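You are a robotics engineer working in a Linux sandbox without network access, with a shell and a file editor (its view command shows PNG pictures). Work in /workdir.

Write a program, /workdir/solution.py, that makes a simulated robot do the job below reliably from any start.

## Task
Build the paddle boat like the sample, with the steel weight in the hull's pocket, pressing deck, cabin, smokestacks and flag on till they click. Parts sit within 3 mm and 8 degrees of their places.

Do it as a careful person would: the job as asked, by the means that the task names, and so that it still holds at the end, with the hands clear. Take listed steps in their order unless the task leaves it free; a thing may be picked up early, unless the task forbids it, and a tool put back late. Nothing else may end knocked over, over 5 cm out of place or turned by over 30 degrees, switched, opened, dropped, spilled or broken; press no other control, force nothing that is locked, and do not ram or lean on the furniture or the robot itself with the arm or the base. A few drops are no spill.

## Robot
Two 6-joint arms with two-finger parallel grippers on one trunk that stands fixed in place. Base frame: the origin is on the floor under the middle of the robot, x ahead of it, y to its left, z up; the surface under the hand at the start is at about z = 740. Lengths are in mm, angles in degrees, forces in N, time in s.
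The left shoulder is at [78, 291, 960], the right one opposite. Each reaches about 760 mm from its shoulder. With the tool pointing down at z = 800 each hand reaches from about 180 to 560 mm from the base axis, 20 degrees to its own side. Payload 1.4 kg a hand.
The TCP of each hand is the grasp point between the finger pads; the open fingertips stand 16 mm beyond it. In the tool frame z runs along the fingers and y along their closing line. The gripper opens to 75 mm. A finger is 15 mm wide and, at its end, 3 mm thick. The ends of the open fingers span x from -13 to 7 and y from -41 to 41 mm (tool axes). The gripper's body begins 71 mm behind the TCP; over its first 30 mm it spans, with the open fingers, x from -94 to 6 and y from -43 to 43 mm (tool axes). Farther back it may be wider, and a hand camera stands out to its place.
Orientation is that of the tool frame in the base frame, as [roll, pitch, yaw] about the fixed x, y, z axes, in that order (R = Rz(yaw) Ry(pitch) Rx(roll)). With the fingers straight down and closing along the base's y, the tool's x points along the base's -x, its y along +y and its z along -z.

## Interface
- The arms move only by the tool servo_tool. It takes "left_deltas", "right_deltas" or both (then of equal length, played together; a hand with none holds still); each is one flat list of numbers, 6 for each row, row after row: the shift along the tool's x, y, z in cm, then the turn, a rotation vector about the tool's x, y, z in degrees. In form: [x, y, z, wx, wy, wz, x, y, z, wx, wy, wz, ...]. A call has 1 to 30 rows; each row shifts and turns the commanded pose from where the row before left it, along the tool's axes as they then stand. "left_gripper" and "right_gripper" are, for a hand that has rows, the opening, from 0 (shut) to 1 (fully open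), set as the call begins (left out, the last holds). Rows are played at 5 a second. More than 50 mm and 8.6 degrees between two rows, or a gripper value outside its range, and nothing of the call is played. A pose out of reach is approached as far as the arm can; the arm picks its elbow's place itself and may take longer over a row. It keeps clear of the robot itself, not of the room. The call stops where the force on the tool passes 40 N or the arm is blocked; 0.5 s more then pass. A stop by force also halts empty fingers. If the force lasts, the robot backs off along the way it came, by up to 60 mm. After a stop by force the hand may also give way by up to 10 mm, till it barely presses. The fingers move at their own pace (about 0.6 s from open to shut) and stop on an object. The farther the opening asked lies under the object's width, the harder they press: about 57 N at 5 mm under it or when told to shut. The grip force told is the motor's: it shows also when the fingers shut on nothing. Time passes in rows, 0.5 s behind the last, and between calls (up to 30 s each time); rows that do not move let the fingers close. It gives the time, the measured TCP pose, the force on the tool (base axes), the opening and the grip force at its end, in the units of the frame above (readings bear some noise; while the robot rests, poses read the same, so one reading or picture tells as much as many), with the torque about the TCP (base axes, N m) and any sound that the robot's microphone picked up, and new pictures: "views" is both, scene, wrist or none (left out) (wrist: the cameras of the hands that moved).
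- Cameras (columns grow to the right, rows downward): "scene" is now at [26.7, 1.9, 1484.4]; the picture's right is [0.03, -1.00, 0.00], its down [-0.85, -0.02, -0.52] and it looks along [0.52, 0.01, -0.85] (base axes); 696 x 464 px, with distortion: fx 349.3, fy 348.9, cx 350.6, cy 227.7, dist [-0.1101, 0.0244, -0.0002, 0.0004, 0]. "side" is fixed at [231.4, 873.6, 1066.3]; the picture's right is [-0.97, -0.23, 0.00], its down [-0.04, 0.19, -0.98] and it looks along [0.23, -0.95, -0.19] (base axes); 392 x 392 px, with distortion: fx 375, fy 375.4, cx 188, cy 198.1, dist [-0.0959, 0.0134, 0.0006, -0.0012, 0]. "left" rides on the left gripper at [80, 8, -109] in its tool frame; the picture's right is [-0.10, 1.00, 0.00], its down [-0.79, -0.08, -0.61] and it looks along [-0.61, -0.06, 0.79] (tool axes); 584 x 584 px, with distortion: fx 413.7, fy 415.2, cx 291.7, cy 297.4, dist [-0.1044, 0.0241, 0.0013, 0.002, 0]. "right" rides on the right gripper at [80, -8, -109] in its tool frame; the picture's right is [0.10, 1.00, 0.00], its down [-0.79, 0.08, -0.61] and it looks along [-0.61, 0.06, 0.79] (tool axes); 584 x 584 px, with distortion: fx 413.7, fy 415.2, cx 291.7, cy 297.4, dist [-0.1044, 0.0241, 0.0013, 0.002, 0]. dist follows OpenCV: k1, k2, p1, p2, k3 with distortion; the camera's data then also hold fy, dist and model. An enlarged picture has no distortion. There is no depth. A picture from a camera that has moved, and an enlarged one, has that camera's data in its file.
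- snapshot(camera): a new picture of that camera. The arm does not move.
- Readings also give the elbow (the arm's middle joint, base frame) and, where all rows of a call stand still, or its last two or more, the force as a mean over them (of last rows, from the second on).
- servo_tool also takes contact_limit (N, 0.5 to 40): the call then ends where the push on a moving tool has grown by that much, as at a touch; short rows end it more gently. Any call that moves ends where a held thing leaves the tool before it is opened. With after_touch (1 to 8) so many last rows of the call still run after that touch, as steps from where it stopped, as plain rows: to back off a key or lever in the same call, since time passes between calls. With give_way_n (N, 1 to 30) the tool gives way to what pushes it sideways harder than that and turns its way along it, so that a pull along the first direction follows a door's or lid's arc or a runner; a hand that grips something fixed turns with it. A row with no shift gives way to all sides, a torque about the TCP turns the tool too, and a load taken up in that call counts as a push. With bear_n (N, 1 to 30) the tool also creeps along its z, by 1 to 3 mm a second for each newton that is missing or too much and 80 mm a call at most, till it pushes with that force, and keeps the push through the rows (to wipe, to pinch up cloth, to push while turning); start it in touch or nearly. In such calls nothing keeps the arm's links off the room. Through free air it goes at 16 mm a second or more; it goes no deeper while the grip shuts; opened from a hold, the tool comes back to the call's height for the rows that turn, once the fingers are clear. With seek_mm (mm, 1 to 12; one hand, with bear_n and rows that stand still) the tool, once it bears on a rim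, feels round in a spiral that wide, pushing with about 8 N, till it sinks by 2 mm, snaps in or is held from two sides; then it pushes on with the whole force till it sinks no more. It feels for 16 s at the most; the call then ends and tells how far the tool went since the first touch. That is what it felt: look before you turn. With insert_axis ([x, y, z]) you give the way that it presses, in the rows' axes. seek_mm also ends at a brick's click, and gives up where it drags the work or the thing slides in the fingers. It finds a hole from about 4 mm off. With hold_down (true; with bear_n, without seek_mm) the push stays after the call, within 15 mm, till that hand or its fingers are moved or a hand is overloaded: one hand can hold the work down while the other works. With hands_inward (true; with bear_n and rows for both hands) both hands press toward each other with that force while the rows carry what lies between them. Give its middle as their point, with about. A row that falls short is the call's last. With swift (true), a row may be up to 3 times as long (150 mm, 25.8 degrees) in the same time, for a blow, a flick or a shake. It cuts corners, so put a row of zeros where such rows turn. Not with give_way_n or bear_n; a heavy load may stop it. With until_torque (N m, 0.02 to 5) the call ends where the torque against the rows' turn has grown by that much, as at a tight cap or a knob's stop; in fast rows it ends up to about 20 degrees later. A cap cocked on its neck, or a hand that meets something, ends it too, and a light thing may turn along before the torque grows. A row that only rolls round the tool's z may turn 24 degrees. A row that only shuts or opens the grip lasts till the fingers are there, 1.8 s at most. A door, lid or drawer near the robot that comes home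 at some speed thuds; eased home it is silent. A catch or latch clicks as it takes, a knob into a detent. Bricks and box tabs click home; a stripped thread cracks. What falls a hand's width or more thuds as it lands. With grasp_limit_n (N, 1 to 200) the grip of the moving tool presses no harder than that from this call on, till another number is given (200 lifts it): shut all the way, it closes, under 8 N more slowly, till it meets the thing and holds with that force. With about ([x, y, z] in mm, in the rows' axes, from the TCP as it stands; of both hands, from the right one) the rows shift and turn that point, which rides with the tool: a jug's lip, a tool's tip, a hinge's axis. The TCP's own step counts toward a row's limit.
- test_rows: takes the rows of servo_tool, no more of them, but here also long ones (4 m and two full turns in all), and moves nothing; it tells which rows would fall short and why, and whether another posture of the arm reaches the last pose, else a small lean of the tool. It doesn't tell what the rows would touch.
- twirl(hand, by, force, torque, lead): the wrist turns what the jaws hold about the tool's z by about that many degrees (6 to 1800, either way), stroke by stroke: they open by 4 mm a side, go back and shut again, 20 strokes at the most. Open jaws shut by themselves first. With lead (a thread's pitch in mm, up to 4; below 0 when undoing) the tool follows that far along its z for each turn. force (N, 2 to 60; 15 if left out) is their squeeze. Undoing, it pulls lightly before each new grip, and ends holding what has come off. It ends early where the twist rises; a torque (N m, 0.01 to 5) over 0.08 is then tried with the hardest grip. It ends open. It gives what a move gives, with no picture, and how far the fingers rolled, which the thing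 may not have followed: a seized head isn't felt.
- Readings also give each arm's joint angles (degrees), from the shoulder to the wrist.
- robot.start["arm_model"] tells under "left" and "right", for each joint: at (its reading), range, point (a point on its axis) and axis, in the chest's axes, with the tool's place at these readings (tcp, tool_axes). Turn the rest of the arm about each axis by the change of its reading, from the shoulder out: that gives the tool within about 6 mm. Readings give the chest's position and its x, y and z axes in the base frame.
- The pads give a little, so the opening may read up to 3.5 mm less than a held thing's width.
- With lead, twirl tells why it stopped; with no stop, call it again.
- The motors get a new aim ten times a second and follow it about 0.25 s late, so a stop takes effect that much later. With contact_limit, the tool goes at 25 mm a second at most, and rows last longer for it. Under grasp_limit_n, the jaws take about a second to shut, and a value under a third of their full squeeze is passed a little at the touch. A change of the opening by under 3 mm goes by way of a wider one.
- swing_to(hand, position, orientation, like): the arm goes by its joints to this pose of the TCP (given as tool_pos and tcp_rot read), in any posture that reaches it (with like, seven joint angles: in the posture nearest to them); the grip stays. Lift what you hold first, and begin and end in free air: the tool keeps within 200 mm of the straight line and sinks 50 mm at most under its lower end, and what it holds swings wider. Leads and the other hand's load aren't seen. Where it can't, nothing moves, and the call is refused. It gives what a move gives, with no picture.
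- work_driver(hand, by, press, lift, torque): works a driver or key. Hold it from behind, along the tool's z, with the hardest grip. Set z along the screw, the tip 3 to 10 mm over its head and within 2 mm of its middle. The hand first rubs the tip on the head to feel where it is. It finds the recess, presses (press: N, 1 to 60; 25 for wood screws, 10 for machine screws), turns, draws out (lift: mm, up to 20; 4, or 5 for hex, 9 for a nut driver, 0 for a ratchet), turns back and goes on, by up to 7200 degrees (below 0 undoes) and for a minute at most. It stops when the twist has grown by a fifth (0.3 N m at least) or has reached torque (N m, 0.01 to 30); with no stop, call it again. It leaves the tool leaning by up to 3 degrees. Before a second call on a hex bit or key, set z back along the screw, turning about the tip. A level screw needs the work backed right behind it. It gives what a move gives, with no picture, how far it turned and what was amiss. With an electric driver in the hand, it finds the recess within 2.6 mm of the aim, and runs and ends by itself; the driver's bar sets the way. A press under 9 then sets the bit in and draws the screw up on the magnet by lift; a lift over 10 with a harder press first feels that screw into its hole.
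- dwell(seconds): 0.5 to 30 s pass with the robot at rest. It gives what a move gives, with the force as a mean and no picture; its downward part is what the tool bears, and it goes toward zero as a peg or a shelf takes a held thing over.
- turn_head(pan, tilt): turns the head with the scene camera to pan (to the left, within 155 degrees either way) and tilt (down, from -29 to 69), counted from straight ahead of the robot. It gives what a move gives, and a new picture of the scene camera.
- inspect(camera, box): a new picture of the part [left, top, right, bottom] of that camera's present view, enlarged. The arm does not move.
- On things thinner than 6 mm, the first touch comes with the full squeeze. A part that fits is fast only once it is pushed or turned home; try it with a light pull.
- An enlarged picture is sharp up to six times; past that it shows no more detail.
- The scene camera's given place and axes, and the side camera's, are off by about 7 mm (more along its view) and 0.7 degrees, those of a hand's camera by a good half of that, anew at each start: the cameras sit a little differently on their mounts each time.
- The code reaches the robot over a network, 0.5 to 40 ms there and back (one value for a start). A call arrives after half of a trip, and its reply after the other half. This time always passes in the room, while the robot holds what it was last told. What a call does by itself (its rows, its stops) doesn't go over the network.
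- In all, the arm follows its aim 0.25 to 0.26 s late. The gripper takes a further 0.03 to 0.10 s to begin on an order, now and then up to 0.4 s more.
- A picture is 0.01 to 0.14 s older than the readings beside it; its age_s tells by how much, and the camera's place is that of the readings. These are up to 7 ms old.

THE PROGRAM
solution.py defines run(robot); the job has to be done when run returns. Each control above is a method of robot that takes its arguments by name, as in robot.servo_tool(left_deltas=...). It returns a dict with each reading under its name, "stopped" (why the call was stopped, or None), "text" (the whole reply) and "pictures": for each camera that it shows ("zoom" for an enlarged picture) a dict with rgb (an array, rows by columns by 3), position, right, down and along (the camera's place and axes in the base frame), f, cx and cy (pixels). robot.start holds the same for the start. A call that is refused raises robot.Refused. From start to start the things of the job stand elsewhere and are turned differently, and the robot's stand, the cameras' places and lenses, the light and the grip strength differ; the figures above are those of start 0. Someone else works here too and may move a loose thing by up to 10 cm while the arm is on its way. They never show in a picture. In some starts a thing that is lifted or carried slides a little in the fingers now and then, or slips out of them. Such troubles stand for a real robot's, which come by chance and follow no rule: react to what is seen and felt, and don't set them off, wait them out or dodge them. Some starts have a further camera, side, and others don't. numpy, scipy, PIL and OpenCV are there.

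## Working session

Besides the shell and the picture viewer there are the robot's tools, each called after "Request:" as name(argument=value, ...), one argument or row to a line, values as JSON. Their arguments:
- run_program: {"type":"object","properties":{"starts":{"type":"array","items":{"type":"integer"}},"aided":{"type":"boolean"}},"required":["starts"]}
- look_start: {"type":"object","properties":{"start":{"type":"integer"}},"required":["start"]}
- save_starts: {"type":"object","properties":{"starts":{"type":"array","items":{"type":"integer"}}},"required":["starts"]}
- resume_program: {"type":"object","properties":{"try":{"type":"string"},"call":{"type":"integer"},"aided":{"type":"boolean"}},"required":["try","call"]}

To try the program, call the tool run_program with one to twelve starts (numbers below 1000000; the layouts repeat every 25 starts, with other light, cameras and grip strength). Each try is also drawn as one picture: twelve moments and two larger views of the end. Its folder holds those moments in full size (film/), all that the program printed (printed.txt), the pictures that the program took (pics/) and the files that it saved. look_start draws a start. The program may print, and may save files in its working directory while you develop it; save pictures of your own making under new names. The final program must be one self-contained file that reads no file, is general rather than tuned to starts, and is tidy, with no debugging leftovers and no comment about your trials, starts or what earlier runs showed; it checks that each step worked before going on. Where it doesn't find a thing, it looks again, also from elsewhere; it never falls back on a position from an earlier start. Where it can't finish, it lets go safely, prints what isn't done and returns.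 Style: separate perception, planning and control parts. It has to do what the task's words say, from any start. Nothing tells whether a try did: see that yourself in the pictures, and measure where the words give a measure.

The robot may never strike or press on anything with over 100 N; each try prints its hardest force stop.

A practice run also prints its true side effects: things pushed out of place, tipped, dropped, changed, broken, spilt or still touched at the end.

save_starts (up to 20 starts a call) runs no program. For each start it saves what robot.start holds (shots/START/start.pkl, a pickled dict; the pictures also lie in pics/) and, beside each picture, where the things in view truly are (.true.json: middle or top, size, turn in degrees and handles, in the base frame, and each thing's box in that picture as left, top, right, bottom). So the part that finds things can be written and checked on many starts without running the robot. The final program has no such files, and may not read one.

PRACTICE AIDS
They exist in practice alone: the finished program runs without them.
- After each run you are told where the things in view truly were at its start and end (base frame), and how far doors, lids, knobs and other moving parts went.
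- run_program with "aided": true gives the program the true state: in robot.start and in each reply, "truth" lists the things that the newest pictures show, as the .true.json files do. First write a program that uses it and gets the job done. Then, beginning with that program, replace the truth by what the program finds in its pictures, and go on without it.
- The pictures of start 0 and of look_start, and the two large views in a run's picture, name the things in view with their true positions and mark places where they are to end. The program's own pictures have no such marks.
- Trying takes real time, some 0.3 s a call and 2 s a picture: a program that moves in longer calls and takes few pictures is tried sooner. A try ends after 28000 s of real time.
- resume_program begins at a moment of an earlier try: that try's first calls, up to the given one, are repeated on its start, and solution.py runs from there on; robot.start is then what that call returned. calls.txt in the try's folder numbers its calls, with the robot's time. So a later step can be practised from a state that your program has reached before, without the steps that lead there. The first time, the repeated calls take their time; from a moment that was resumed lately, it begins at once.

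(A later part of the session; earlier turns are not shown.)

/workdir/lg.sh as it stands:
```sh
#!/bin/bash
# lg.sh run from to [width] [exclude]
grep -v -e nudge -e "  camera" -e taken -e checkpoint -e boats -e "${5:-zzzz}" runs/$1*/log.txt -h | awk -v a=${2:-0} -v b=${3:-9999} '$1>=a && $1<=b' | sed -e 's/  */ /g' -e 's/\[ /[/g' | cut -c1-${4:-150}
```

```bash
cd /workdir; cat dev/plan.py
```

```text
from scene import *
from arm import *
from itertools import product

STANDOFF = 45.0         # how far behind its grasp a hand stops to look
HOVER = 20.0            # how far over the start of its fit a part is brought
MARGINS = (32.0, 22.0, 12.0)    # the room to keep on a way, in the order of choice
PRESS_FORCE = 20.0
PARKED = np.array([0.0, -20.0, 80.0, 80.0, 90.0, 0.0])
WALLS = np.array([498.0, 170.0])
NEXT_KIT = (((-800, -140, -20), (-400, 170, 70)), ((-560, 25, 0), (-408, 110, 255)))
OWN_BODY = ((STAND[::2], STAND[1::2]), ((-80, -70, 900), (75, 70, 1560)))
GRIPPER_BOXES = (((-97, -48, -150), (11, 48, -60)), ((0, -16, -160), (95, 16, -118)))
CAMERA_BALL = (np.array([89.0, 0.0, -121.0]), 26.0)
HAND_MARKS = np.array([(*CAMERA_BALL[0], CAMERA_BALL[1]), (-93, 0, -60, 0), (-25, 0, -8, 0), (0, 0, 15.8, 0)])
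REGRASP_COST = 2.0


@dataclass(eq=False)
class Grip:
    pose: np.ndarray    # the tool in the part's frame
    width: float
    cost: float
    firm: bool          # fit for setting the part in its place


@lru_cache(maxsize=None)
def grips(kind):
    """Every way to hold a kind of part, with the pads' patch of contact centred on the hold."""
    x, z = np.meshgrid(np.arange(-26, 7.1, 0.5), np.arange(-8, 15.9, 0.5))
    on_pad = (x <= np.interp(z, FINGER[:, 0], FINGER[:, 1])) & (x >= np.interp(z, FINGER[:, 0], FINGER[:, 2]))
    pad = np.c_[x[on_pad], 0 * x[on_pad], z[on_pad]]
    found = []
    for hold in kind.holds:
        place = inverse(UPRIGHT if hold.rest is None else hold.rest) @ shift(*hold.at)
        for tilt in range(-40, 80, 5):
            leaning = turn(1, -tilt) @ TOOL_DOWN
            points = apply(leaning, pad)
            rise = hold.tips - points[:, 2].min()
            patch = points[(points[:, 2] + rise > hold.band[0]) & (points[:, 2] + rise < hold.band[1])]
            pose = shift(-patch[:, 0].mean(), 0, rise) @ leaning
            found += [Grip(place @ turn(2, way) @ pose, hold.width, hold.cost, hold.firm) for way in hold.headings]
    return [grip for grip in found if gripper_gap(apply(inverse(grip.pose), kind.shape.skin), grip.width + 3.0) > 0.6]


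def tilt_of(tools):
    """How far tools lean about their closing lines: positive with the camera's side down."""
    return np.degrees(np.arctan2(-tools[..., 2, 0], -tools[..., 2, 2]))


@lru_cache(maxsize=None)
def landings(kind, rest_index):
    """How a part is held, relative to a rest, when it is let go there, and how far it then leans; by grip and twin.

    Where the hand would have to lie too flat, the part leans in its stead and falls into the rest."""
    rest, shape = kind.rests[rest_index], kind.shape
    floor = apply(rest, shape.vertices)[:, 2].min()
    poses, leans = [], []
    for grip in grips(kind):
        for twin in kind.twins:
            tool, held = rest @ twin @ grip.pose, rest @ twin
            lean = np.clip(tilt_of(tool) - np.clip(tilt_of(tool), -20.0, 35.0), -kind.lean_limit, kind.lean_limit)
            if lean:
                held = frame(rotvec(np.radians(lean) * tool[:3, 1])) @ held
                held[2, 3] = floor - (shape.vertices @ held[2, :3]).min()
            poses.append(inverse(rest) @ held)
            leans.append(abs(lean))
    return np.reshape(poses, (-1, len(kind.twins), 4, 4)), np.reshape(leans, (-1, len(kind.twins)))


def box_points(low, high):
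    return np.stack(np.meshgrid(*np.linspace(low, high, 3).T), -1).reshape(-1, 3)


def gripper_gap(points, opening):
    """The least distance of points, given in the tool's frame, from the fingers, the gripper's body and its camera."""
    x, y, z = points[:, 0], np.abs(points[:, 1]) - opening / 2, points[:, 2]
    front, back, inner, outer = (np.interp(z, FINGER[:, 0], FINGER[:, k]) for k in range(1, 5))
    beyond = np.array([np.maximum(x - front, 0.78 * (back - x)), np.maximum(inner - y, y - outer), np.maximum(z - 15.8, -62 - z)])
    least = (np.sqrt((np.maximum(beyond, 0) ** 2).sum(0)) + np.minimum(beyond.max(0), 0)).min(initial=99.0)
    behind = points[z < -35]
    gaps = [box_gap(behind, *box) for box in GRIPPER_BOXES] + [np.linalg.norm(behind - CAMERA_BALL[0], axis=1) - CAMERA_BALL[1]]
    return min(least, np.min(gaps, initial=99.0) - 2.0)


@lru_cache(maxsize=None)
def gripper_balls(opening):
    """Points on the gripper's outside, in the tool's frame, with the room that each needs."""
    z = np.r_[15.8:-20:-3.0, -20:-61:-10.0]
    front, back, inner, outer = (np.interp(z, FINGER[:, 0], FINGER[:, k]) for k in range(1, 5))
    fingers = np.vstack([np.c_[x, side * (opening / 2 + y), z]
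                         for x in (front, (front + back) / 2, back) for y in (inner, outer) for side in (-1, 1)])
    body = np.vstack([box_points(*box) for box in GRIPPER_BOXES])
    return np.vstack([fingers, body, CAMERA_BALL[0]]), np.r_[np.zeros(len(fingers)), np.full(len(body), 2.0), CAMERA_BALL[1] + 2.0]


SAMPLE_SKIN = thinned(SAMPLE_BOAT.skin, 3.0)


class Space:
    """Tells how much room an arm has among the things of a scene."""

    def __init__(self, scene, arms, without=None):
        self.base = scene.base
        cloud = np.vstack([scene.boat.skin, SAMPLE_SKIN, FITTINGS.skin])
        self.cloud = np.vstack([cloud[cloud[:, 2] > 2.5]]
                               + [apply(part.pose, part.kind.shape.skin) for part in scene.loose if part is not without])
        self.other_arm = {hand: arm_balls(other, PARKED) for hand, other in zip(HANDS, HANDS[::-1])}

    def around(self, points, radii):
        """Room from the walls, the next kit and the robot's own body."""
        own = apply(inverse(self.base), points)
        gaps = ([(WALLS - points[:, :2]).min(1)] + [box_gap(points, *box) for box in NEXT_KIT]
                + [box_gap(own, *box) for box in OWN_BODY])
        return (np.min(gaps, axis=0) - radii).min()

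    def room(self, arm, q, tool, opening, part=None, carried=None):
        """The least gap of the arm at these joints; also from a further part, and that of a carried one."""
        points, radii = gripper_balls(round(opening))
        near = self.cloud[np.abs(self.cloud[:, 0] - tool[0, 3]) < 190]
        if part is not None:
            near = np.vstack([near, apply(part.pose, part.kind.shape.skin)])
        near = apply(inverse(tool), near)
        least = gripper_gap(near[(np.abs(near[:, 1]) < 80) & (near[:, 2] < 35)], opening)
        if carried is not None:
            shape = carried.kind.shape
            least = min(least, box_gap(apply(inverse(carried.pose), near), shape.low, shape.high).min(initial=99.0))
            corners = apply(carried.pose, box_points(shape.low, shape.high))
            points, radii = np.vstack([points, corners]), np.r_[radii, np.zeros(len(corners))]
        points = apply(tool, points)
        least = min(least, (points[:, 2] - radii - ground(points, 2.0 + radii)).min(), self.around(points, radii) - 2.0)
        balls, sizes = (a[2:] for a in arm_balls(arm.hand, q))
        others, other_sizes = self.other_arm[arm.hand]
        apart = np.linalg.norm(balls[:, None] - others, axis=2) - sizes[:, None] - other_sizes
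        balls = apply(self.base, balls)
        return min(least, self.around(balls, sizes), apart.min() - 30.0, (balls[:, 2] - sizes).min() - 40.0)

    def clear(self, arm, way, opening, carried, margin):
        """Whether a way through these joint angles keeps a margin, which may shrink toward its ends."""
        steps = [way[0]]
        for a, b in zip(way, way[1:]):
            far, turned = gap(forward(arm.hand, a), forward(arm.hand, b))
            steps += list(np.linspace(a, b, 2 + int(max(far / 14.0, turned / 5.0, np.abs(b - a).max() / 4.0)))[1:])
        tools = [arm.model.footing() @ forward(arm.hand, q + arm.model.errors[:6]) for q in steps]
        along = np.r_[0, np.cumsum([sum(gap(a, b)) for a, b in zip(tools, tools[1:])])]

        def room(k):
            return self.room(arm, steps[k], tools[k], opening, carried=carried)

        needed = np.minimum(room(0) + margin / 80.0 * along, room(-1) + margin / 80.0 * (along[-1] - along)) - 2.0
        order = np.argsort(np.arange(len(steps)) * 0.618 % 1)
        return all(room(k) >= min(margin, needed[k]) for k in order)

    def route(self, arm, goal, opening, carried=None):
        """Legs of joint angles from where the arm is to a goal, as low as a wide margin allows, and that margin."""
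        start = arm.angles

        def raised(q, up, back):
            tool = arm.model.tool(q)
            inward = unit((apply(self.base, arm_root(arm.hand)) - tool[:3, 3]) * [1, 1, 0])
            return arm.model.rough_joints(shift(*(back * inward + [0, 0, up])) @ tool)

        heights = [arm.model.tool(q)[2, 3] for q in (start, goal)]
        detours = [[]]
        for back in (0, 40, 110):
            for level in min(heights) + np.array([0, 20, 40, 65, 95, 130, 180]):
                detours.append([raised(q, max(0, level - z), back) for q, z in zip((start, goal), heights)])
        for up, back in ((60, 0), (100, 60), (0, 0), (40, -60)):
            folded = [np.r_[q[0], PARKED[1:]] for q in (start, goal)]
            detours += [[raised(start, up, back), *turning, raised(goal, up, back)] for turning in (folded[:1], folded[1:], folded)]
        ways = [[start, *detour, goal] for detour in detours if joint_margin(np.array(detour or [PARKED])).min() > 1.0]
        for margin in MARGINS:
            for way in ways:
                way = [start] + [b for a, b in zip(way, way[1:]) if np.abs(b - a).max() > 0.7]
                if self.clear(arm, way, opening, carried, margin):
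                    return [list(np.linspace(a, b, 9)[1:]) for a, b in zip(way, way[1:])] or [[goal]], margin
        raise Setback("there is no free way")


def hand_costs(arm, tools, rise, fine):
    """How awkward it is to hold each tool pose, the standoff behind it and a pose above it; infinite where it can't be.

    For fine work, a stretched arm counts for more."""
    marks = tools[..., None, :3, 3] + np.einsum("...ij,kj->...ki", tools[..., :3, :3], HAND_MARKS[:, :3])
    room = np.minimum(marks[..., 2] - ground(marks), WALLS[1] - marks[..., 1]) - HAND_MARKS[:, 3]
    free = (room.min(-1) > 0) & (tools[..., 2, 2] < -0.5)
    costs, tools = np.full(free.shape, np.inf), tools[free]
    q = np.array([arm.model.rough_joints(M) for M in (tools, tools @ shift(z=-STANDOFF), shift(z=rise) @ tools)])
    margin, elbow = joint_margin(q).min(0), q[..., 2].min(0)
    cost = (0.6 * ramp(margin, 14.0, 2.0) + 1.2 * ramp(elbow, 65.0, 25.0) + fine * 3.0 * ramp(elbow, 52.0, 28.0) ** 2
            + (q[0, :, 5] / 170.0) ** 2 + ((q[0, :, 4] - 90.0) / 60.0) ** 2
            + (np.degrees(np.arccos(-np.maximum(tools[:, 2, 2], -1))) / 60.0) ** 2)
    costs[free] = np.where(margin > 2.0, cost, np.inf)
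    return costs


@dataclass(eq=False)
class Site:
    """Where a transfer can begin or end."""
    pose: np.ndarray        # of the part at rest
    held: np.ndarray        # its poses in the hand there, by grip and variant, relative to that
    costs: np.ndarray       # of these
    seated: bool = False


@dataclass(eq=False)
class Stop:
    """One end of a transfer."""
    cost: float
    pose: np.ndarray = None     # of the part in the hand, turned so that the grip applies
    opening: float = 0.0        # that has room there
    rest: np.ndarray = None     # the part's pose without the hand


@dataclass(eq=False)
class Transfer:
    cost: float
    arm: "Arm"
    grip: Grip
    pick: Stop
    drop: Stop
    final: bool


class Planner:
    """Chooses the hand and the grip for one part, with stops on the board between grips where one won't do."""

    def __init__(self, scene, arms, part, failed=()):
        self.scene, self.arms, self.part, self.kind = scene, arms, part, part.kind
        self.space = Space(scene, arms, without=part)
        self.grips = grips(self.kind)
        self.grip_poses = np.array([grip.pose for grip in self.grips])
        self.grip_costs = np.array([[grip.cost for grip in self.grips]] * len(arms))
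        for transfer in failed:
            alike = np.einsum("gij,ij->g", self.grip_poses[:, :3, :3], transfer.grip.pose[:3, :3]) > 2.9
            self.grip_costs[arms.index(transfer.arm), alike] += 0.4
        self.stops = {}

    def lying(self, pose):
        skews = np.array(self.kind.skews)
        held = both(self.kind.twins, [turn(2, skew) for skew in skews])
        return Site(pose, held[None], np.tile(np.abs(skews) / 6.0, len(self.kind.twins))[None])

    def landing(self, pose, rest_index):
        held, leans = landings(self.kind, rest_index)
        return Site(pose, held, leans / 20.0)

    def seat(self, pose):
        tilts = tilt_of(self.grip_poses)
        usable = np.array([grip.firm for grip in self.grips]) | started(self.part, pose)
        costs = np.where(usable, (tilts / 32.0) ** 2 + 0.02 * np.maximum(0, -tilts), np.inf)
        return Site(pose, self.kind.twins[None], costs[:, None], seated=True)

    def rough_costs(self, site, wanted=True):
        """By arm, grip and variant, without a look at the things around; only for the arms' grips that are wanted."""
        size = (len(self.grips), site.held.shape[1])
        costs = np.full((len(self.arms), *size), np.inf)
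        for arm, own, rows in zip(self.arms, costs, np.broadcast_to(wanted, costs.shape[:2])):
            tools = site.pose @ np.broadcast_to(site.held, (*size, 4, 4))[rows] @ self.grip_poses[rows, None]
            own[rows] = hand_costs(arm, tools, HOVER + self.kind.lead if site.seated else 30.0, site.seated)
        return costs + site.costs

    def stop(self, site, hand, row, costs):
        """The best variant for an arm's grip at a site, with the room around the hand taken into account."""
        if (site, hand, row) not in self.stops:
            best = Stop(np.inf)
            for k in np.argsort(costs)[:14]:
                if costs[k] < best.cost:
                    pose = site.pose @ site.held[row % len(site.held), k]
                    rest = site.pose @ self.kind.twins[k * len(self.kind.twins) // len(costs)]
                    cost, opening = self.rate(self.arms[hand], self.grips[row], pose, rest, site.seated)
                    best = min(best, Stop(cost + costs[k], pose, opening, rest), key=lambda stop: stop.cost)
            self.stops[site, hand, row] = best
        return self.stops[site, hand, row]

    def rate(self, arm, grip, pose, rest, seated):
        """The cost of the narrowness around a grip, and the best opening to come or leave with."""
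        tool, part = pose @ grip.pose, Part(self.kind, rest)
        q = arm.model.rough_joints(tool)
        best = (np.inf, 0.0)
        if seated and self.kind.clicks and not can_press(arm, q):
            return best
        shut = min(self.space.room(arm, q, M, grip.width) for M in (tool, shift(z=12.0) @ tool))
        for spare in (24.0, 16.0, 10.0, 7.0) if shut > 1.2 else ():
            opening = min(75.0, grip.width + spare)
            cost = ramp(opening - grip.width, 20.0, 6.0) * (0.55 if seated else 1.35)
            if cost >= best[0]:
                break
            rooms = [shut]
            for back in (0.0, 8.0, 20.0, STANDOFF):
                if min(rooms) > 1.2:
                    away = tool @ shift(z=-back)
                    rooms.append(self.space.room(arm, arm.model.rough_joints(away), away, opening, part))
            if min(rooms) > 1.2:
                cost += 2.0 * ramp(min(rooms), 2.4, 1.2) + 1.5 * ramp(min(rooms[2:]), 5.0, 2.0) + ramp(rooms[-1], 14.0, 2.0)
                best = min(best, (cost, opening))
        if best[0] == np.inf:
            return best
        eye = tool @ shift(z=0.0 if seated else -STANDOFF) @ arm.model.mount[:, 3]
        return best[0] + 2.0 * self.scene.hidden(part, eye[:3]), best[1]

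    def true_costs(self, site):
        """By arm and grip."""
        costs = self.rough_costs(site)
        return np.array([[self.stop(site, hand, row, own).cost for row, own in enumerate(rows)] for hand, rows in enumerate(costs)])

    def between(self, start, end, limit=np.inf):
        """The cheapest single transfer from one site to another, if one costs less than the limit."""
        picks, drops = self.rough_costs(start), self.rough_costs(end)
        least, best = self.grip_costs + picks.min(2) + drops.min(2), None
        for hand, row in sorted(np.argwhere(least < limit).tolist(), key=lambda index: least[tuple(index)]):
            if least[hand, row] >= limit:
                break
            pick = self.stop(start, hand, row, picks[hand, row])
            if self.grip_costs[hand, row] + pick.cost + drops[hand, row].min() < limit:
                drop = self.stop(end, hand, row, drops[hand, row])
                if self.grip_costs[hand, row] + pick.cost + drop.cost < limit:
                    limit = self.grip_costs[hand, row] + pick.cost + drop.cost
                    best = Transfer(limit, self.arms[hand], self.grips[row], pick, drop, end.seated)
        return best

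    def open_sites(self, rest_indices):
        """Where the part can be set down, on open stretches of the board."""
        shape, sites = self.kind.shape, []
        for x in np.arange(-240.0, 230.0, 52.0):
            for y in (-95.0, -55.0, 0.0, 45.0):
                near = self.space.cloud[np.linalg.norm(self.space.cloud[:, :2] - [x, y], axis=1) < shape.radius + 30] * [1, 1, 0]
                for index in rest_indices:
                    lying = apply(self.kind.rests[index], shape.vertices - shape.centre)
                    low, high = lying.min(0), lying.max(0)
                    for yaw in self.kind.headings(self.kind.rests[index])[::2]:
                        place = shift(x, y, -low[2]) @ turn(2, yaw)
                        if (within(BOARD, apply(place, lying), -8.0).all()
                                and box_gap(apply(inverse(place), near), low, high).min(initial=99.0) > 22):
                            sites.append(self.landing(place @ self.kind.rests[index] @ shift(*-shape.centre), index))
        return sites

    def transfer(self, seat):
        """The next transfer of the part on its way to a seat."""
        start, end = self.lying(self.part.pose), self.seat(seat)
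        best = self.between(start, end)
        limit = np.inf if best is None else best.cost - REGRASP_COST
        if limit < 1.5 or best is not None and started(self.part, seat):
            return best
        picks, onward = (self.grip_costs + self.true_costs(site) for site in (start, end))
        sites = self.open_sites([0])
        ways = np.array([sum(np.linalg.norm((site.pose - pose)[:2, 3]) for pose in (start.pose, seat)) / 1500.0 for site in sites])
        rests = ways + self.least_through(onward, [self.lying(site.pose) for site in sites])
        options = zip(rests + self.least_through(picks, sites), ways, sites)
        for least, way, site in sorted(options, key=lambda option: option[0])[:30]:
            second = least < limit and self.between(self.lying(site.pose), end, limit - way)
            first = second and self.between(start, site, limit - way - second.cost)
            if first:
                best, limit = first, first.cost + second.cost + way - 0.3
        return best or self.fetch(start, picks, sites, rests)

    def least_through(self, costs, sites):
        """For each site, the least sum of a grip's cost elsewhere and its rough cost there."""
        return np.array([(costs + self.rough_costs(site, costs < np.inf).min(2)).min() for site in sites])

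    def fetch(self, start, picks, uprights, rests):
        """A transfer that only lays the part where it can be stood up next."""
        onward = np.full(picks.shape, np.inf)
        for k in np.argsort(rests)[:60]:
            onward = np.minimum(onward, self.grip_costs + self.rough_costs(uprights[k]).min(2) + rests[k])
        sites = self.open_sites(range(1, len(self.kind.rests)))
        costs = self.least_through(picks, sites) + self.least_through(onward, [self.lying(site.pose) for site in sites])
        for k in np.argsort(costs)[:30]:
            first = costs[k] < np.inf and self.between(start, sites[k])
            if first:
                return first
        raise Setback(f"no grip reaches the {self.kind.name}")

    def set_aside(self, transfer):
        """A stop nearby where the part in the hand can be put down again."""
        hand, row = self.arms.index(transfer.arm), self.grips.index(transfer.grip)
        wanted = np.arange(len(self.grips)) == row
        options = [(np.linalg.norm((site.pose - transfer.arm.tool)[:3, 3]) / 300.0, self.rough_costs(site, wanted)[hand, row], site)
                   for site in self.open_sites([0])]
        for _, costs, site in sorted(options, key=lambda option: option[0] + option[1].min())[:20]:
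            stop = self.stop(site, hand, row, costs)
            if stop.cost < np.inf:
                return stop
        return transfer.pick


def can_press(arm, q):
    return joint_margin(q + push_offset(arm.hand, q, (0, 0, 8), np.array([0, 0, -PRESS_FORCE]))) > -4.0


def corner_starts(space, arm, seat):
    """Poses for the held box that dip one corner into its fit, each with the signs of that corner; best first.

    The box tends to be nearer to the camera than it looks, so a corner on that side is set down farther inside."""
    part, view, found = arm.held, unit((seat[:3, 3] - arm.eye) * [1, 1, 0]), []
    for x, y, extra in product((-1, 1), (-1, 1), (0.0, 3.0, 6.0)):
        corner = seat[:3, 3] + part.kind.shape.high * [x, y, -1]
        inward = (3.0 + extra * np.abs(view)) * [-x, -y, 0]
        pose = shift(*(corner + inward)) @ turn(1, 6.0 * x) @ turn(0, -9.0 * y) @ shift(*-corner) @ seat
        tool = pose @ inverse(part.pose)
        cost = hand_costs(arm, tool[None], 15.0, True)[0] + abs(extra - 3.5 * (inward @ view > 0)) / 3.0
        if cost < np.inf:
            room = space.room(arm, arm.model.rough_joints(tool), shift(z=2.0) @ tool, arm.opening)
            found.append((cost + 3.0 * ramp(room, 2.0, -1.0), x, y, pose))
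    return [start[1:] for start in sorted(found, key=lambda start: start[0])]


def viewpoints(space, arm, target, distance, margin):
    """Joint angles from which the hand's camera has a target in clear view, with the camera's direction; best first."""
    outward = target - apply(space.base, arm_root(arm.hand))
    bearing = np.degrees(np.arctan2(outward[1], outward[0]))
    aim = apply(arm.model.mount, distance * unit([0, -0.27, 1]))
    found = []
    for tilt in range(-10, 51, 15):
        for roll in range(-90, 91, 30):
            for further in (0, 70, 160):
                R = turn(2, bearing) @ turn(1, -tilt) @ turn(2, roll) @ TOOL_DOWN
                ray = unit(R[:3, :3] @ (aim - arm.model.mount[:3, 3]))
                tool = shift(*(target - apply(R, aim) - further * ray)) @ R
                q = arm.model.rough_joints(tool)
                if joint_margin(q) > 6 and ray[2] < -0.4 and space.room(arm, q, tool, 75.0) > margin:
                    found.append((further / 80.0 + (roll / 120.0) ** 2 + 3 * (1 + ray[2]), q, ray))
                    break
    return [(q, ray) for _, q, ray in sorted(found, key=lambda view: view[0])]


class Aim:
    """Where to try a fit next. The camera may misjudge its place, mostly along the view; each miss narrows that down."""

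    def __init__(self, view, play):
        self.spots = np.stack(np.meshgrid(*[np.linspace(-3.0, 3.0, 31)] * 2), -1).reshape(-1, 2)
        along = self.spots @ unit(view[:2])
        self.odds = (1 + along ** 2 / 1.8 + ((self.spots ** 2).sum(1) - along ** 2) / 0.6) ** -2.5
        self.play = play

    def chances(self, spot, blur):
        return ramp(np.linalg.norm(self.spots - spot, ord=4, axis=1), self.play + blur, self.play - blur)

    def best(self):
        return max(self.spots, key=lambda spot: self.odds @ self.chances(spot, 0.6))

    def missed(self, spot):
        self.odds = self.odds * (1 - 0.85 * self.chances(spot, 0.3))
```

```bash
cd /workdir; cat dev/arm.py; ls runs/043_start252 runs/043_start252/* | head -80; cat runs/043_start252/printed.txt | tail -30
```

```text
from kin import *
import re
from devlog import *  # dev


STRETCHED = 30.0    # the elbow angle under which the arm gets hard to steer


class Setback(Exception):
    """A step did not go as planned."""


class Rig:
    """The robot's controls, its newest readings, and how many parts were heard to click on and not to pop off again."""

    def __init__(self, robot):
        self.robot, self.clicks, self.popped = robot, 0, False
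        self.arms = {hand: Arm(self, hand, robot.start) for hand in HANDS}

    def call(self, control, **arguments):
        try:
            reply = getattr(self.robot, control)(**arguments)
        except self.robot.Refused as refusal:
            raise Setback(f"{control} was refused: {refusal}")
        log_reply(control, reply)  # dev
        if "left_tool_pos" in reply:
            for arm in self.arms.values():
                arm.read(reply)
        words = re.findall("[a-z]+", reply["text"].lower())
        self.clicks += words.count("snap") + words.count("click") - words.count("pop")
        self.popped |= "pop" in words
        return reply


def read_pose(reading, hand):
    roll, pitch, yaw = reading[hand + "_tcp_rot"]
    return shift(*reading[hand + "_tool_pos"]) @ turn(2, yaw) @ turn(1, pitch) @ turn(0, roll)


class Arm:
    """Moves one soft arm by its joints. Poses are true ones in the hull's frame, once the arm has its model."""

    def __init__(self, rig, hand, reading):
        self.rig, self.hand = rig, hand
        self.model, self.bias = None, np.eye(4)
        self.q, self.slack = None, np.zeros(6)
        self.read(reading)
        self.command, self.adrift = self.q.copy(), True
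        self.bands = {1: DEAD_BAND.copy(), -1: DEAD_BAND.copy()}
        self.held, self.width = None, 0.0

    def read(self, reading):
        q = np.delete(reading[self.hand + "_joint angles"], 2)
        told, tool = read_pose(reading, self.hand), forward(self.hand, q)
        weights = np.array([0.16] * 3 + [0.85] * 3)    # the joints' noise over the pose's
        J = jacobian(self.hand, q, (0, 0, 0)) * weights[:, None]
        q = q + np.linalg.solve(J.T @ J + np.eye(6), J.T @ (offset(tool, told) * weights))
        if self.q is not None:
            self.slack = np.clip(self.slack + q - self.q, -BACKLASH, BACKLASH)
        self.q, self.opening = q, reading[self.hand + "_opening"]
        self.force = np.array(reading[self.hand + "_contact_force"])

    @property
    def angles(self):
        """The joints beyond their backlash."""
        return self.q - self.slack

    @property
    def holding(self):
        return self.held is not None and self.opening > self.width - 4.5

    @property
    def tool(self):
        return self.bias @ self.model.tool(self.angles)

    @property
    def eye(self):
        return (self.tool @ self.model.mount)[:3, 3]

    def joints(self, tool):
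        """Joint angles for a tool pose. Rather than stretch the arm out, the tool leans outward a little."""
        tool = inverse(self.bias) @ tool
        across = unit(np.cross(tool[:3, 3] - self.model.footing()[:3] @ np.r_[arm_root(self.hand), 1], [0, 0, 1]))
        for lean in np.arange(0.0, 12.0, 0.5):
            q = self.model.joints(frame(rotvec(np.radians(lean) * across) @ tool[:3, :3], tool[:3, 3]))
            if q[2] > STRETCHED and joint_margin(q) > -3.0:
                return q
        raise Setback("a pose is out of reach")

    def send(self, commands, opening=None, rest=1):
        """Plays joint commands as rows, and then rows that stand still."""
        rows, reached = [], []
        last = self.command
        for q in list(commands) + list(commands[-1:]) * rest:
            q = np.clip(q, JOINT_LOW - [0, 0, 6, 0, 0, 0], JOINT_HIGH)
            far, turned = gap(forward(self.hand, last), forward(self.hand, q))
            steps = np.linspace(last, q, 2 + int(max(far / 42.0, turned / 7.8)))
            for a, b in zip(steps, steps[1:]):
                rows.append(untwist(inverse(forward(self.hand, a)) @ forward(self.hand, b)) * [0.1, 0.1, 0.1, 1, 1, 1])
                reached.append(b)
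            last = q
        for k in range(0, len(rows), 30):
            arguments = {self.hand + "_deltas": np.ravel(rows[k:k + 30]).tolist()}
            if opening is not None:
                arguments[self.hand + "_gripper"] = float(np.clip(opening / 75.0, 0, 1))
            reply = self.rig.call("servo_tool", **arguments)
            self.command = reached[k:k + 30][-1]
            if reply["stopped"] or "out of reach" in reply["text"]:
                self.command, self.adrift = self.q.copy(), True
                if "left the tool" in reply["text"]:
                    self.width = np.inf
                raise Setback(reply["stopped"] or "a row was out of reach")

    def anchor(self):
        """In free air: makes the robot's commanded pose, which rows only ever shift, the one that is kept here."""
        M = forward(self.hand, self.command)
        angles = np.degrees([np.arctan2(M[2, 1], M[2, 2]), -np.arcsin(M[2, 0]), np.arctan2(M[1, 0], M[0, 0])])
        self.rig.call("swing_to", hand=self.hand, position=M[:3, 3].tolist(), orientation=angles.tolist(),
                      like=np.insert(self.command, 2, 0.0).tolist())
        self.adrift = False

    def lead(self, directions):
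        """What friction takes from the command of joints that turn these ways."""
        return np.where(directions > 0, self.bands[1], self.bands[-1]) * directions

    def follow(self, legs, pace=35.0, opening=None, rest=1):
        """Goes along legs, each a list of joint angles, easing in and out of each; pace is in mm a row."""
        commands, last, directions = [], self.angles, np.zeros(6)
        for leg in legs:
            way = np.array([last] + list(leg))
            tools = [forward(self.hand, q) for q in way]
            lengths = [max(*np.array(gap(a, b)) / [pace, min(6.5, pace / 3.0)], 1e-6) for a, b in zip(tools, tools[1:])]
            along = np.r_[0, np.cumsum(np.maximum(lengths, np.abs(np.diff(way, axis=0)).max(1) / 7.0))]
            count = int(np.ceil(along[-1] + 1.2 * min(along[-1], 1.0)))
            speeds = np.minimum(1.0, 0.35 * np.minimum(np.arange(count) + 1, count - np.arange(count)))
            for s in np.cumsum(speeds) / speeds.sum() * along[-1]:
                q = np.array([np.interp(s, along, column) for column in way.T])
                moving = (np.abs(q - last) > 0.04) | ((directions == 0) & (np.abs(way[-1] - way[0]) > 0.08))
                directions = np.where(moving, np.sign(q - last), directions)
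                commands.append(q + BACKLASH * directions + self.lead(directions))
                last = q
        start = self.q
        self.send(commands, opening, rest)
        self.note_friction(np.where(np.abs(self.q - start) > 0.3, directions, 0))

    def note_friction(self, directions):
        lag = (self.command - self.q) * directions
        for way, band in self.bands.items():
            usual = (directions == way) & (np.abs(lag - band) < 0.5)
            band[usual] += 0.25 * (lag - band)[usual]

    def straight(self, start, goal):
        """Joint angles along the straight line between two tool poses."""
        count = 1 + int(max(np.array(gap(start, goal)) / [10.0, 4.0]))
        return [self.joints(blend(start, goal, t)) for t in np.linspace(0, 1, count + 1)[1:]]

    def line(self, goal, pace=10.0, tolerance=None):
        """Goes straight to a tool pose; with a tolerance, it then works off what friction left."""
        self.follow([self.straight(self.tool, goal)], pace)
        if tolerance is not None:
            self.settle(lambda: (self.miss(goal), self.jacobian((0, 0, 0))), (1, 1, 0.7, 0.4, 0.4, 0.4), tolerance, 6)

    def miss(self, goal, point=(0, 0, 0)):
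        """What is left to a goal: the shift of a point in the tool's frame, and the turn; in the hull's axes."""
        return offset(self.tool, goal, point)

    def jacobian(self, point):
        return np.kron(np.eye(2), self.model.footing()[:3, :3]) @ jacobian(self.hand, self.q, point)

    def aim(self, goal, point, hover):
        """What would be left to a goal once the shoulder alone had brought a point to its height, and its Jacobian.

        In place of the height it tells how far the point is from hovering that much over the goal."""
        J, miss = self.jacobian(point), self.miss(goal, point)
        sinking = np.outer(J[:, 1], np.eye(6)[2]) / J[2, 1]
        sinking[2, 2] = 0.0
        return miss - sinking @ miss + hover * np.eye(6)[2], J - sinking @ J

    def settle(self, left, weights, tolerance, tries=10):
        """Nudges the joints through their friction till what is left, a miss and its Jacobian, is small."""
        driven = np.ones(6, bool)
        for _ in range(tries):
            step = best_nudge(*left(), np.asarray(weights, float), tolerance)
            log("    nudge", left()[0], self.command - self.q)  # dev
            if step is None:
                return
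            directions = np.sign(step)
            step += np.abs(directions) * (BACKLASH * directions - self.slack)
            band = np.abs(self.lead(directions))
            lag = directions * np.clip((self.command - self.q) * directions, 0.75 * band, 2.0 * band)
            idle, driven = np.where(driven, self.eased(), self.command), directions != 0
            before = self.q  # dev
            self.send([np.where(driven, self.q + lag + step, idle)])
            log("    nudged", np.round(step * 100), np.round((self.q - before) * 100))  # dev

    def eased(self):
        """Commands that leave the joints where they are, well inside their friction."""
        return self.q + 0.3 * (self.command - self.q)

    def sink(self, depth, point):
        """Lowers a point by the shoulder alone, which keeps a truer line than all joints together."""
        start, target = self.eased(), self.eased()
        start[1] = max(self.command[1], self.q[1] + 0.7 * self.bands[1][1])
        target[1] = max(self.command[1], self.q[1] + self.bands[1][1]) - depth / self.jacobian(point)[2, 1]
        self.send(list(np.linspace(start, target, 2 + int(depth / 2.5))))

    def feel_down(self):
        """Lowers the tool till something stops it."""
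        for _ in range(25):
            height = self.tool[2, 3]
            self.follow([self.straight(self.tool, shift(z=-8.0) @ self.tool)], 4.0)
            if self.tool[2, 3] > height - 4.0:
                return

    def beyond(self, force, point):
        """What the commands need on top for a point of the tool to push with a force, in the hull's axes."""
        return push_offset(self.hand, self.q, point, self.model.footing()[:3, :3].T @ np.asarray(force, float))

    def shove(self, forces, point):
        """Adds one force after the other to what a point that rests on something pushes with."""
        stops = [self.command] + [self.command + self.beyond(force, point) for force in forces]
        self.send([a + min(t, 1.0) * (b - a) for a, b in zip(stops, stops[1:]) for t in (0.35, 0.7, 1.05, 1.4)])

    def rub(self, force, point):
        """Pushes a point that rests on something sideways, with a force that goes round twice."""
        phases = np.linspace(0, 1, 17)[1:]
        sizes = force * np.minimum(0.5 + 0.6 * phases, 6.0 * (1 - phases))
        sides = np.c_[sizes * np.cos(4 * np.pi * phases), sizes * np.sin(4 * np.pi * phases), 0 * phases]
        self.send([self.command + self.beyond(side, point) for side in sides])

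    def push(self, force, point, goal, pace=2.5):
        """Makes a point of the tool push with a force once it is at a goal nearby; pace is in degrees a row."""
        target = self.joints(goal) + self.slack + self.beyond(force, point)
        self.send(list(np.linspace(self.command, target, 2 + int(np.abs(target - self.command).max() / pace))[1:]))

    def grip(self, opening):
        self.send([self.command], opening, rest=0)


JOINT_SETS = [[j for j in range(6) if mask >> j & 1] for mask in range(1, 64)]


def best_nudge(miss, J, weights, tolerance):
    """The small step of a few joints that is expected to leave the least of a miss, given that each joint moves jerkily.

    None if the miss is within the tolerance, or if little of it can be taken away."""
    miss, J = miss * weights, J * weights[:, None]
    jerk = (np.array([0.09, 0.12, 0.28, 0.08, 0.1, 0.1]) * np.linalg.norm(J, axis=0)) ** 2
    least, best = np.inf, None
    for joints in JOINT_SETS:
        step = np.zeros(6)
        step[joints] = np.linalg.solve(J[:, joints].T @ J[:, joints] + 0.05 * np.eye(len(joints)), J[:, joints].T @ miss)
        left = ((miss - J @ step) ** 2).sum() + jerk[joints].sum() + 0.02 * ((J * step) ** 2).sum()
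        if left < least:
            least, best = left, step
    return best if np.linalg.norm(miss) > tolerance and np.linalg.norm(J @ best) > 0.5 * tolerance else None
runs/043_start252/c026.pkl
runs/043_start252/c045.pkl
runs/043_start252/c083.pkl
runs/043_start252/c107.pkl
runs/043_start252/c145.pkl
runs/043_start252/c167.pkl
runs/043_start252/c189.pkl
runs/043_start252/c204.pkl
runs/043_start252/c218.pkl
runs/043_start252/c232.pkl
runs/043_start252/c246.pkl
runs/043_start252/c261.pkl
runs/043_start252/c275.pkl
runs/043_start252/c289.pkl
runs/043_start252/c303.pkl
runs/043_start252/calls.txt
runs/043_start252/film.png
runs/043_start252/log.txt
runs/043_start252/o012_survey.jpg
runs/043_start252/o014_boats.jpg
runs/043_start252/o014_mount.jpg
runs/043_start252/o017_boats.jpg
runs/043_start252/o019_boats.jpg
runs/043_start252/o022_boats.jpg
runs/043_start252/o022_mount.jpg
runs/043_start252/o024_boats.jpg
runs/043_start252/o026_boats.jpg
runs/043_start252/o028_steel_weight.jpg
runs/043_start252/o030_steel_weight.jpg
runs/043_start252/o036_steel_weight.jpg
runs/043_start252/o040_steel_weight.jpg
runs/043_start252/o042_steel_weight.jpg
runs/043_start252/o043_search.jpg
runs/043_start252/o044_steel_weight.jpg
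runs/043_start252/o045_steel_weight.jpg
runs/043_start252/o053_survey.jpg
runs/043_start252/o055_steel_weight.jpg
runs/043_start252/o057_steel_weight.jpg
runs/043_start252/o065_steel_weight.jpg
runs/043_start252/o067_steel_weight.jpg
runs/043_start252/o069_steel_weight.jpg
runs/043_start252/o070_steel_weight.jpg
runs/043_start252/o073_steel_weight.jpg
runs/043_start252/o077_steel_weight.jpg
runs/043_start252/o079_steel_weight.jpg
runs/043_start252/o080_steel_weight.jpg
runs/043_start252/o083_steel_weight.jpg
runs/043_start252/o085_paddle_wheel_axle.jpg
runs/043_start252/o087_paddle_wheel_axle.jpg
runs/043_start252/o092_paddle_wheel_axle.jpg
runs/043_start252/o094_paddle_wheel_axle.jpg
runs/043_start252/o096_paddle_wheel_axle.jpg
runs/043_start252/o098_paddle_wheel_axle.jpg
runs/043_start252/o103_paddle_wheel_axle.jpg
runs/043_start252/o104_paddle_wheel_axle.jpg
runs/043_start252/o107_paddle_wheel_axle.jpg
runs/043_start252/o109_deck.jpg
runs/043_start252/o111_deck.jpg
runs/043_start252/o116_deck.jpg
runs/043_start252/o122_deck.jpg
runs/043_start252/o124_deck.jpg
runs/043_start252/o135_deck.jpg
runs/043_start252/o137_deck.jpg
runs/043_start252/o143_deck.jpg
runs/043_start252/o147_life_ring.jpg
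runs/043_start252/o149_life_ring.jpg
runs/043_start252/o157_life_ring.jpg
runs/043_start252/o159_life_ring.jpg
runs/043_start252/o161_life_ring.jpg
runs/043_start252/o163_life_ring.jpg
runs/043_start252/o164_life_ring.jpg
runs/043_start252/o167_life_ring.jpg
runs/043_start252/o169_cabin.jpg
runs/043_start252/o171_cabin.jpg
runs/043_start252/o177_cabin.jpg
runs/043_start252/o180_cabin.jpg
runs/043_start252/o182_cabin.jpg
runs/043_start252/o187_cabin.jpg
runs/043_start252/o191_smokestack.jpg
runs/043_start252/o193_smokestack.jpg
Setback: the steel weight is not where it was.
Setback: there is no free way.
Setback: there is no free way.
Setback: there is no free way.
Setback: there is no free way.
Setback: there is no free way.
Setback: there is no free way.
Setback: there is no free way.
Setback: there is no free way.
Setback: there is no free way.
Stopped: the smokestack could not be fitted.
Not done: smokestack, smokestack, flag.
```

```bash
cd /workdir; grep -n "PLAN smokestack" runs/043_start252/log.txt | head; ./lg.sh 043_start252 189 235 200 | head -90; cat dev/devlog.py
```

```text
322:189   296 PLAN smokestack right 4.19 final False w 27 51.00 51.00 [-46.1 -72.2   9.2] tilt [ 5. 35.]
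343:204   324 PLAN smokestack right 4.55 final False w 27 51.00 51.00 [-47.7 -72.    9. ] tilt [ 0.5 30. ]
362:218   347 PLAN smokestack right 4.59 final False w 27 51.00 51.00 [-47.5 -72.1   8.9] tilt [ 5. 35.]
381:232   371 PLAN smokestack right 4.96 final False w 27 51.00 51.00 [-48.3 -72.5   8.6] tilt [ 0.8 30. ]
400:246   396 PLAN smokestack right 5.00 final False w 27 51.00 51.00 [-46.5 -73.2   8.5] tilt [ 5.1 35. ]
421:261   423 PLAN smokestack right 5.36 final False w 27 51.00 51.00 [-45.9 -72.7   8.4] tilt [ 1. 30.]
440:275   450 PLAN smokestack right 5.40 final False w 27 51.00 51.00 [-46.7 -72.3   8.3] tilt [ 5.2 35. ]
459:289   475 PLAN smokestack right 5.76 final False w 27 51.00 51.00 [-46.5 -72.7   8.2] tilt [ 1.1 30. ]
478:303   502 PLAN smokestack right 5.80 final False w 27 51.00 51.00 [-45.9 -72.4   8.1] tilt [ 5.1 35. ]
189 296 PLAN smokestack right 4.19 final False w 27 51.00 51.00 [-46.1 -72.2 9.2] tilt [5. 35.]
189 296 route 2 32.00
191 307 placed 0.44 False [0.1 0.2 0. -0. 0. 0. ]
191 307 sight smokestack 0.94 [0.4 0.1 -0.2 -0.1 -0.4 0. ] [91.3 76.2]
193 308 placed 0.44 False [0. -0. 0.1 0. 0. 0. ]
193 308 sight smokestack 0.93 [0.1 -0. 0.1 -0.1 -0.2 -0. ] [87.1 67.4]
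196 312 gripped 26.20 27
197 314 SETBACK Setback('there is no free way') 
198 318 route 1 32.00
200 319 placed 0.54 False [0. 0. 0.3 -0.1 -0. 0. ]
200 319 sight smokestack 0.87 [0.1 -0.1 -0.7 0.5 -0.9 0.5] [79.3 58.6]
204 324 placed 0.56 False [0. 0.1 0.1 -0.1 0. -0. ]
204 324 sight smokestack 0.92 [0.3 0.2 0.7 -0.3 -0.4 -0. ] [86.9 58.8]
204 324 PLAN smokestack right 4.55 final False w 27 51.00 51.00 [-47.7 -72. 9. ] tilt [0.5 30. ]
204 324 route 1 32.00
206 330 placed 0.53 False [0.2 0.2 -0. -0. 0. 0. ]
206 330 sight smokestack 0.93 [0.4 -0.3 0.1 0. -0.3 0. ] [88.4 75.9]
208 332 placed 0.55 False [-0. -0.4 0.1 0.1 -0. 0. ]
208 332 sight smokestack 0.93 [-0.1 0.1 0.1 0. -0.2 -0. ] [86.4 72.2]
210 335 gripped 26.10 27
211 337 SETBACK Setback('there is no free way') 
212 340 route 1 32.00
214 341 placed 0.58 False [0.2 -0.1 0.3 -0. -0. 0. ]
214 341 sight smokestack 0.85 [0.4 -0.2 -0. 0.3 -0.3 1. ] [74.6 64.3]
218 347 placed 0.53 False [0. 0.1 -0.1 0. 0. -0. ]
218 347 sight smokestack 0.92 [0.2 0.3 -0.4 -0.5 -0.1 -0. ] [86.1 77.8]
218 347 PLAN smokestack right 4.59 final False w 27 51.00 51.00 [-47.5 -72.1 8.9] tilt [5. 35.]
218 347 route 1 32.00
220 353 placed 0.49 False [-0. -0. -0. 0. -0. -0.]
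220 353 sight smokestack 0.92 [0.1 -0.1 -0. -0.2 -0.1 0. ] [86.3 73.7]
222 355 placed 0.47 False [-0. -0. 0. 0. 0. 0.]
222 355 sight smokestack 0.92 [0.1 0.1 0.3 -0.1 -0.1 -0. ] [84.7 75.3]
224 358 gripped 26.20 27
225 360 SETBACK Setback('there is no free way') 
226 364 route 1 32.00
228 365 placed 0.71 True [0.3 -0.7 1.7 -0.3 -0. -0.1]
228 365 sight smokestack 0.83 [-0.6 0.1 -0.5 -0. -0.6 0.4] [73.2 82.2]
232 371 placed 0.62 False [-0. -0.1 0.2 -0.1 0. 0. ]
232 371 sight smokestack 0.92 [-0. 1.3 -0.4 1.2 0.2 0. ] [86.3 73.2]
232 371 PLAN smokestack right 4.96 final False w 27 51.00 51.00 [-48.3 -72.5 8.6] tilt [0.8 30. ]
232 371 route 1 32.00
234 379 placed 0.54 False [0.1 -0. -0. 0. 0. 0. ]
234 379 sight smokestack 0.93 [0.2 0. 0.2 -0.1 -0.1 0. ] [87.9 76.7]
import numpy as np, cv2, pickle, time, os, re
np.set_printoptions(precision=1,suppress=True,linewidth=220)
DEV=dict(t=0.0,calls=0,truth=None,n=0,f=None,extra='')
def log(*a):
    s='%3d %5.0f '%(DEV['calls'],DEV['t'])+' '.join('%.2f'%x if isinstance(x,float) else str(x) for x in a)
    if os.path.basename(os.getcwd())=='workdir': print(s); return
    with open('log.txt','a') as f: f.write(s+'\n')
def log_reply(control,r):
    DEV['calls']+=1; DEV['t']=r.get('time_s',DEV['t'])
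    if r.get('truth'): DEV['truth']=r['truth']
    extra=[l for l in r['text'].split('\n') if l and not any(l.startswith(p) for p in('left_','right_','time_s','chest','head pan','left joints','right joints','stops so far'))]
    if extra and control not in('inspect',): log('>>',' / '.join(extra)[:400])
def log_picture(tag,picture,matches,rot=True):
    from geom import apply
    DEV['n']+=1
    if os.path.basename(os.getcwd())=='workdir': return
    im=np.ascontiguousarray(picture.rgb[...,::-1]).copy()
    for m in matches:
        u=picture.project(apply(m.body.place,m.points)); w=m.residuals(1.5)[1] if hasattr(m,'ratings') else np.ones(len(u))
        for p,ww in zip(u,w): cv2.circle(im,tuple(int(v) for v in np.round(p*16)),14,(0,200,0) if ww>.1 else (255,0,255),-1,cv2.LINE_AA,4)
    cv2.imwrite('o%03d_%s.jpg'%(DEV['calls'],tag.replace(' ','_')),im[::-1,::-1] if rot else im)
def dump(tag,obj):
    if os.path.basename(os.getcwd())!='workdir': pickle.dump(obj,open('d%03d_%s.pkl'%(DEV['calls'],tag.replace(' ','_')),'wb'))
import io
def _kinds():
    import models
    return {id(v):k for k,v in vars(models).items() if isinstance(v,(models.Kind,models.Shape))}
class _P(pickle.Pickler):
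    def persistent_id(s,o):
        if type(o).__name__=='Rig': return 'RIG'
        if type(o).__name__ in('Kind','Shape'):
            if not hasattr(s,'k'): s.k=_kinds()
            return s.k.get(id(o))
class _U(pickle.Unpickler):
    rig=None
    def persistent_load(s,p):
        import models
        return s.rig if p=='RIG' else getattr(models,p)
def save_state(path,obj):
    with open(path,'wb') as f: _P(f).dump(obj)
def load_state(path,rig=None):
    with open(path,'rb') as f:
        u=_U(f);u.rig=rig;return u.load()
def _light(scene):
    import copy
    s=copy.copy(scene);s.boat=None;return s
def dump_view(data,arm,eyes,camera):
    if os.path.basename(os.getcwd())!='workdir' and DEV.get('views',True):
        save_state('v%03d.pkl'%DEV['calls'],dict(data=data,arm=arm,scene=_light(eyes.scene),white=eyes.white,camera=camera))
def checkpoint(b):
    if os.path.basename(os.getcwd())!='workdir':
        e=dict(vars(b.eyes));e['scene']=_light(e['scene'])
        save_state('c%03d.pkl'%DEV['calls'],dict(arms=b.rig.arms,clicks=b.rig.clicks,eyes=e,b={k:v for k,v in vars(b).items() if k not in('rig','eyes')},calls=DEV['calls']))
        log('checkpoint cpu %.0f'%time.process_time())
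def resume(b,path):
    d=load_state(path,b.rig);b.rig.arms=d['arms'];b.rig.clicks=d['clicks'];vars(b.eyes).update(d['eyes']);vars(b).update(d['b']);DEV['calls']=d['calls']
    b.eyes.scene.set_built(b.eyes.scene.built)
def log_survey(picture,scene):
    from fit import Edges
    for p in scene.loose: log('  found',p.kind.name,p.score,p.middle,'lean %.0f'%p.kind.lean(p.pose),'up %.1f'%p.pose[2,2])
    B=scene.bodies();log_picture('survey',picture,[Edges(picture,b,B) for b in B if len(b.shape.points)],rot=False)
```

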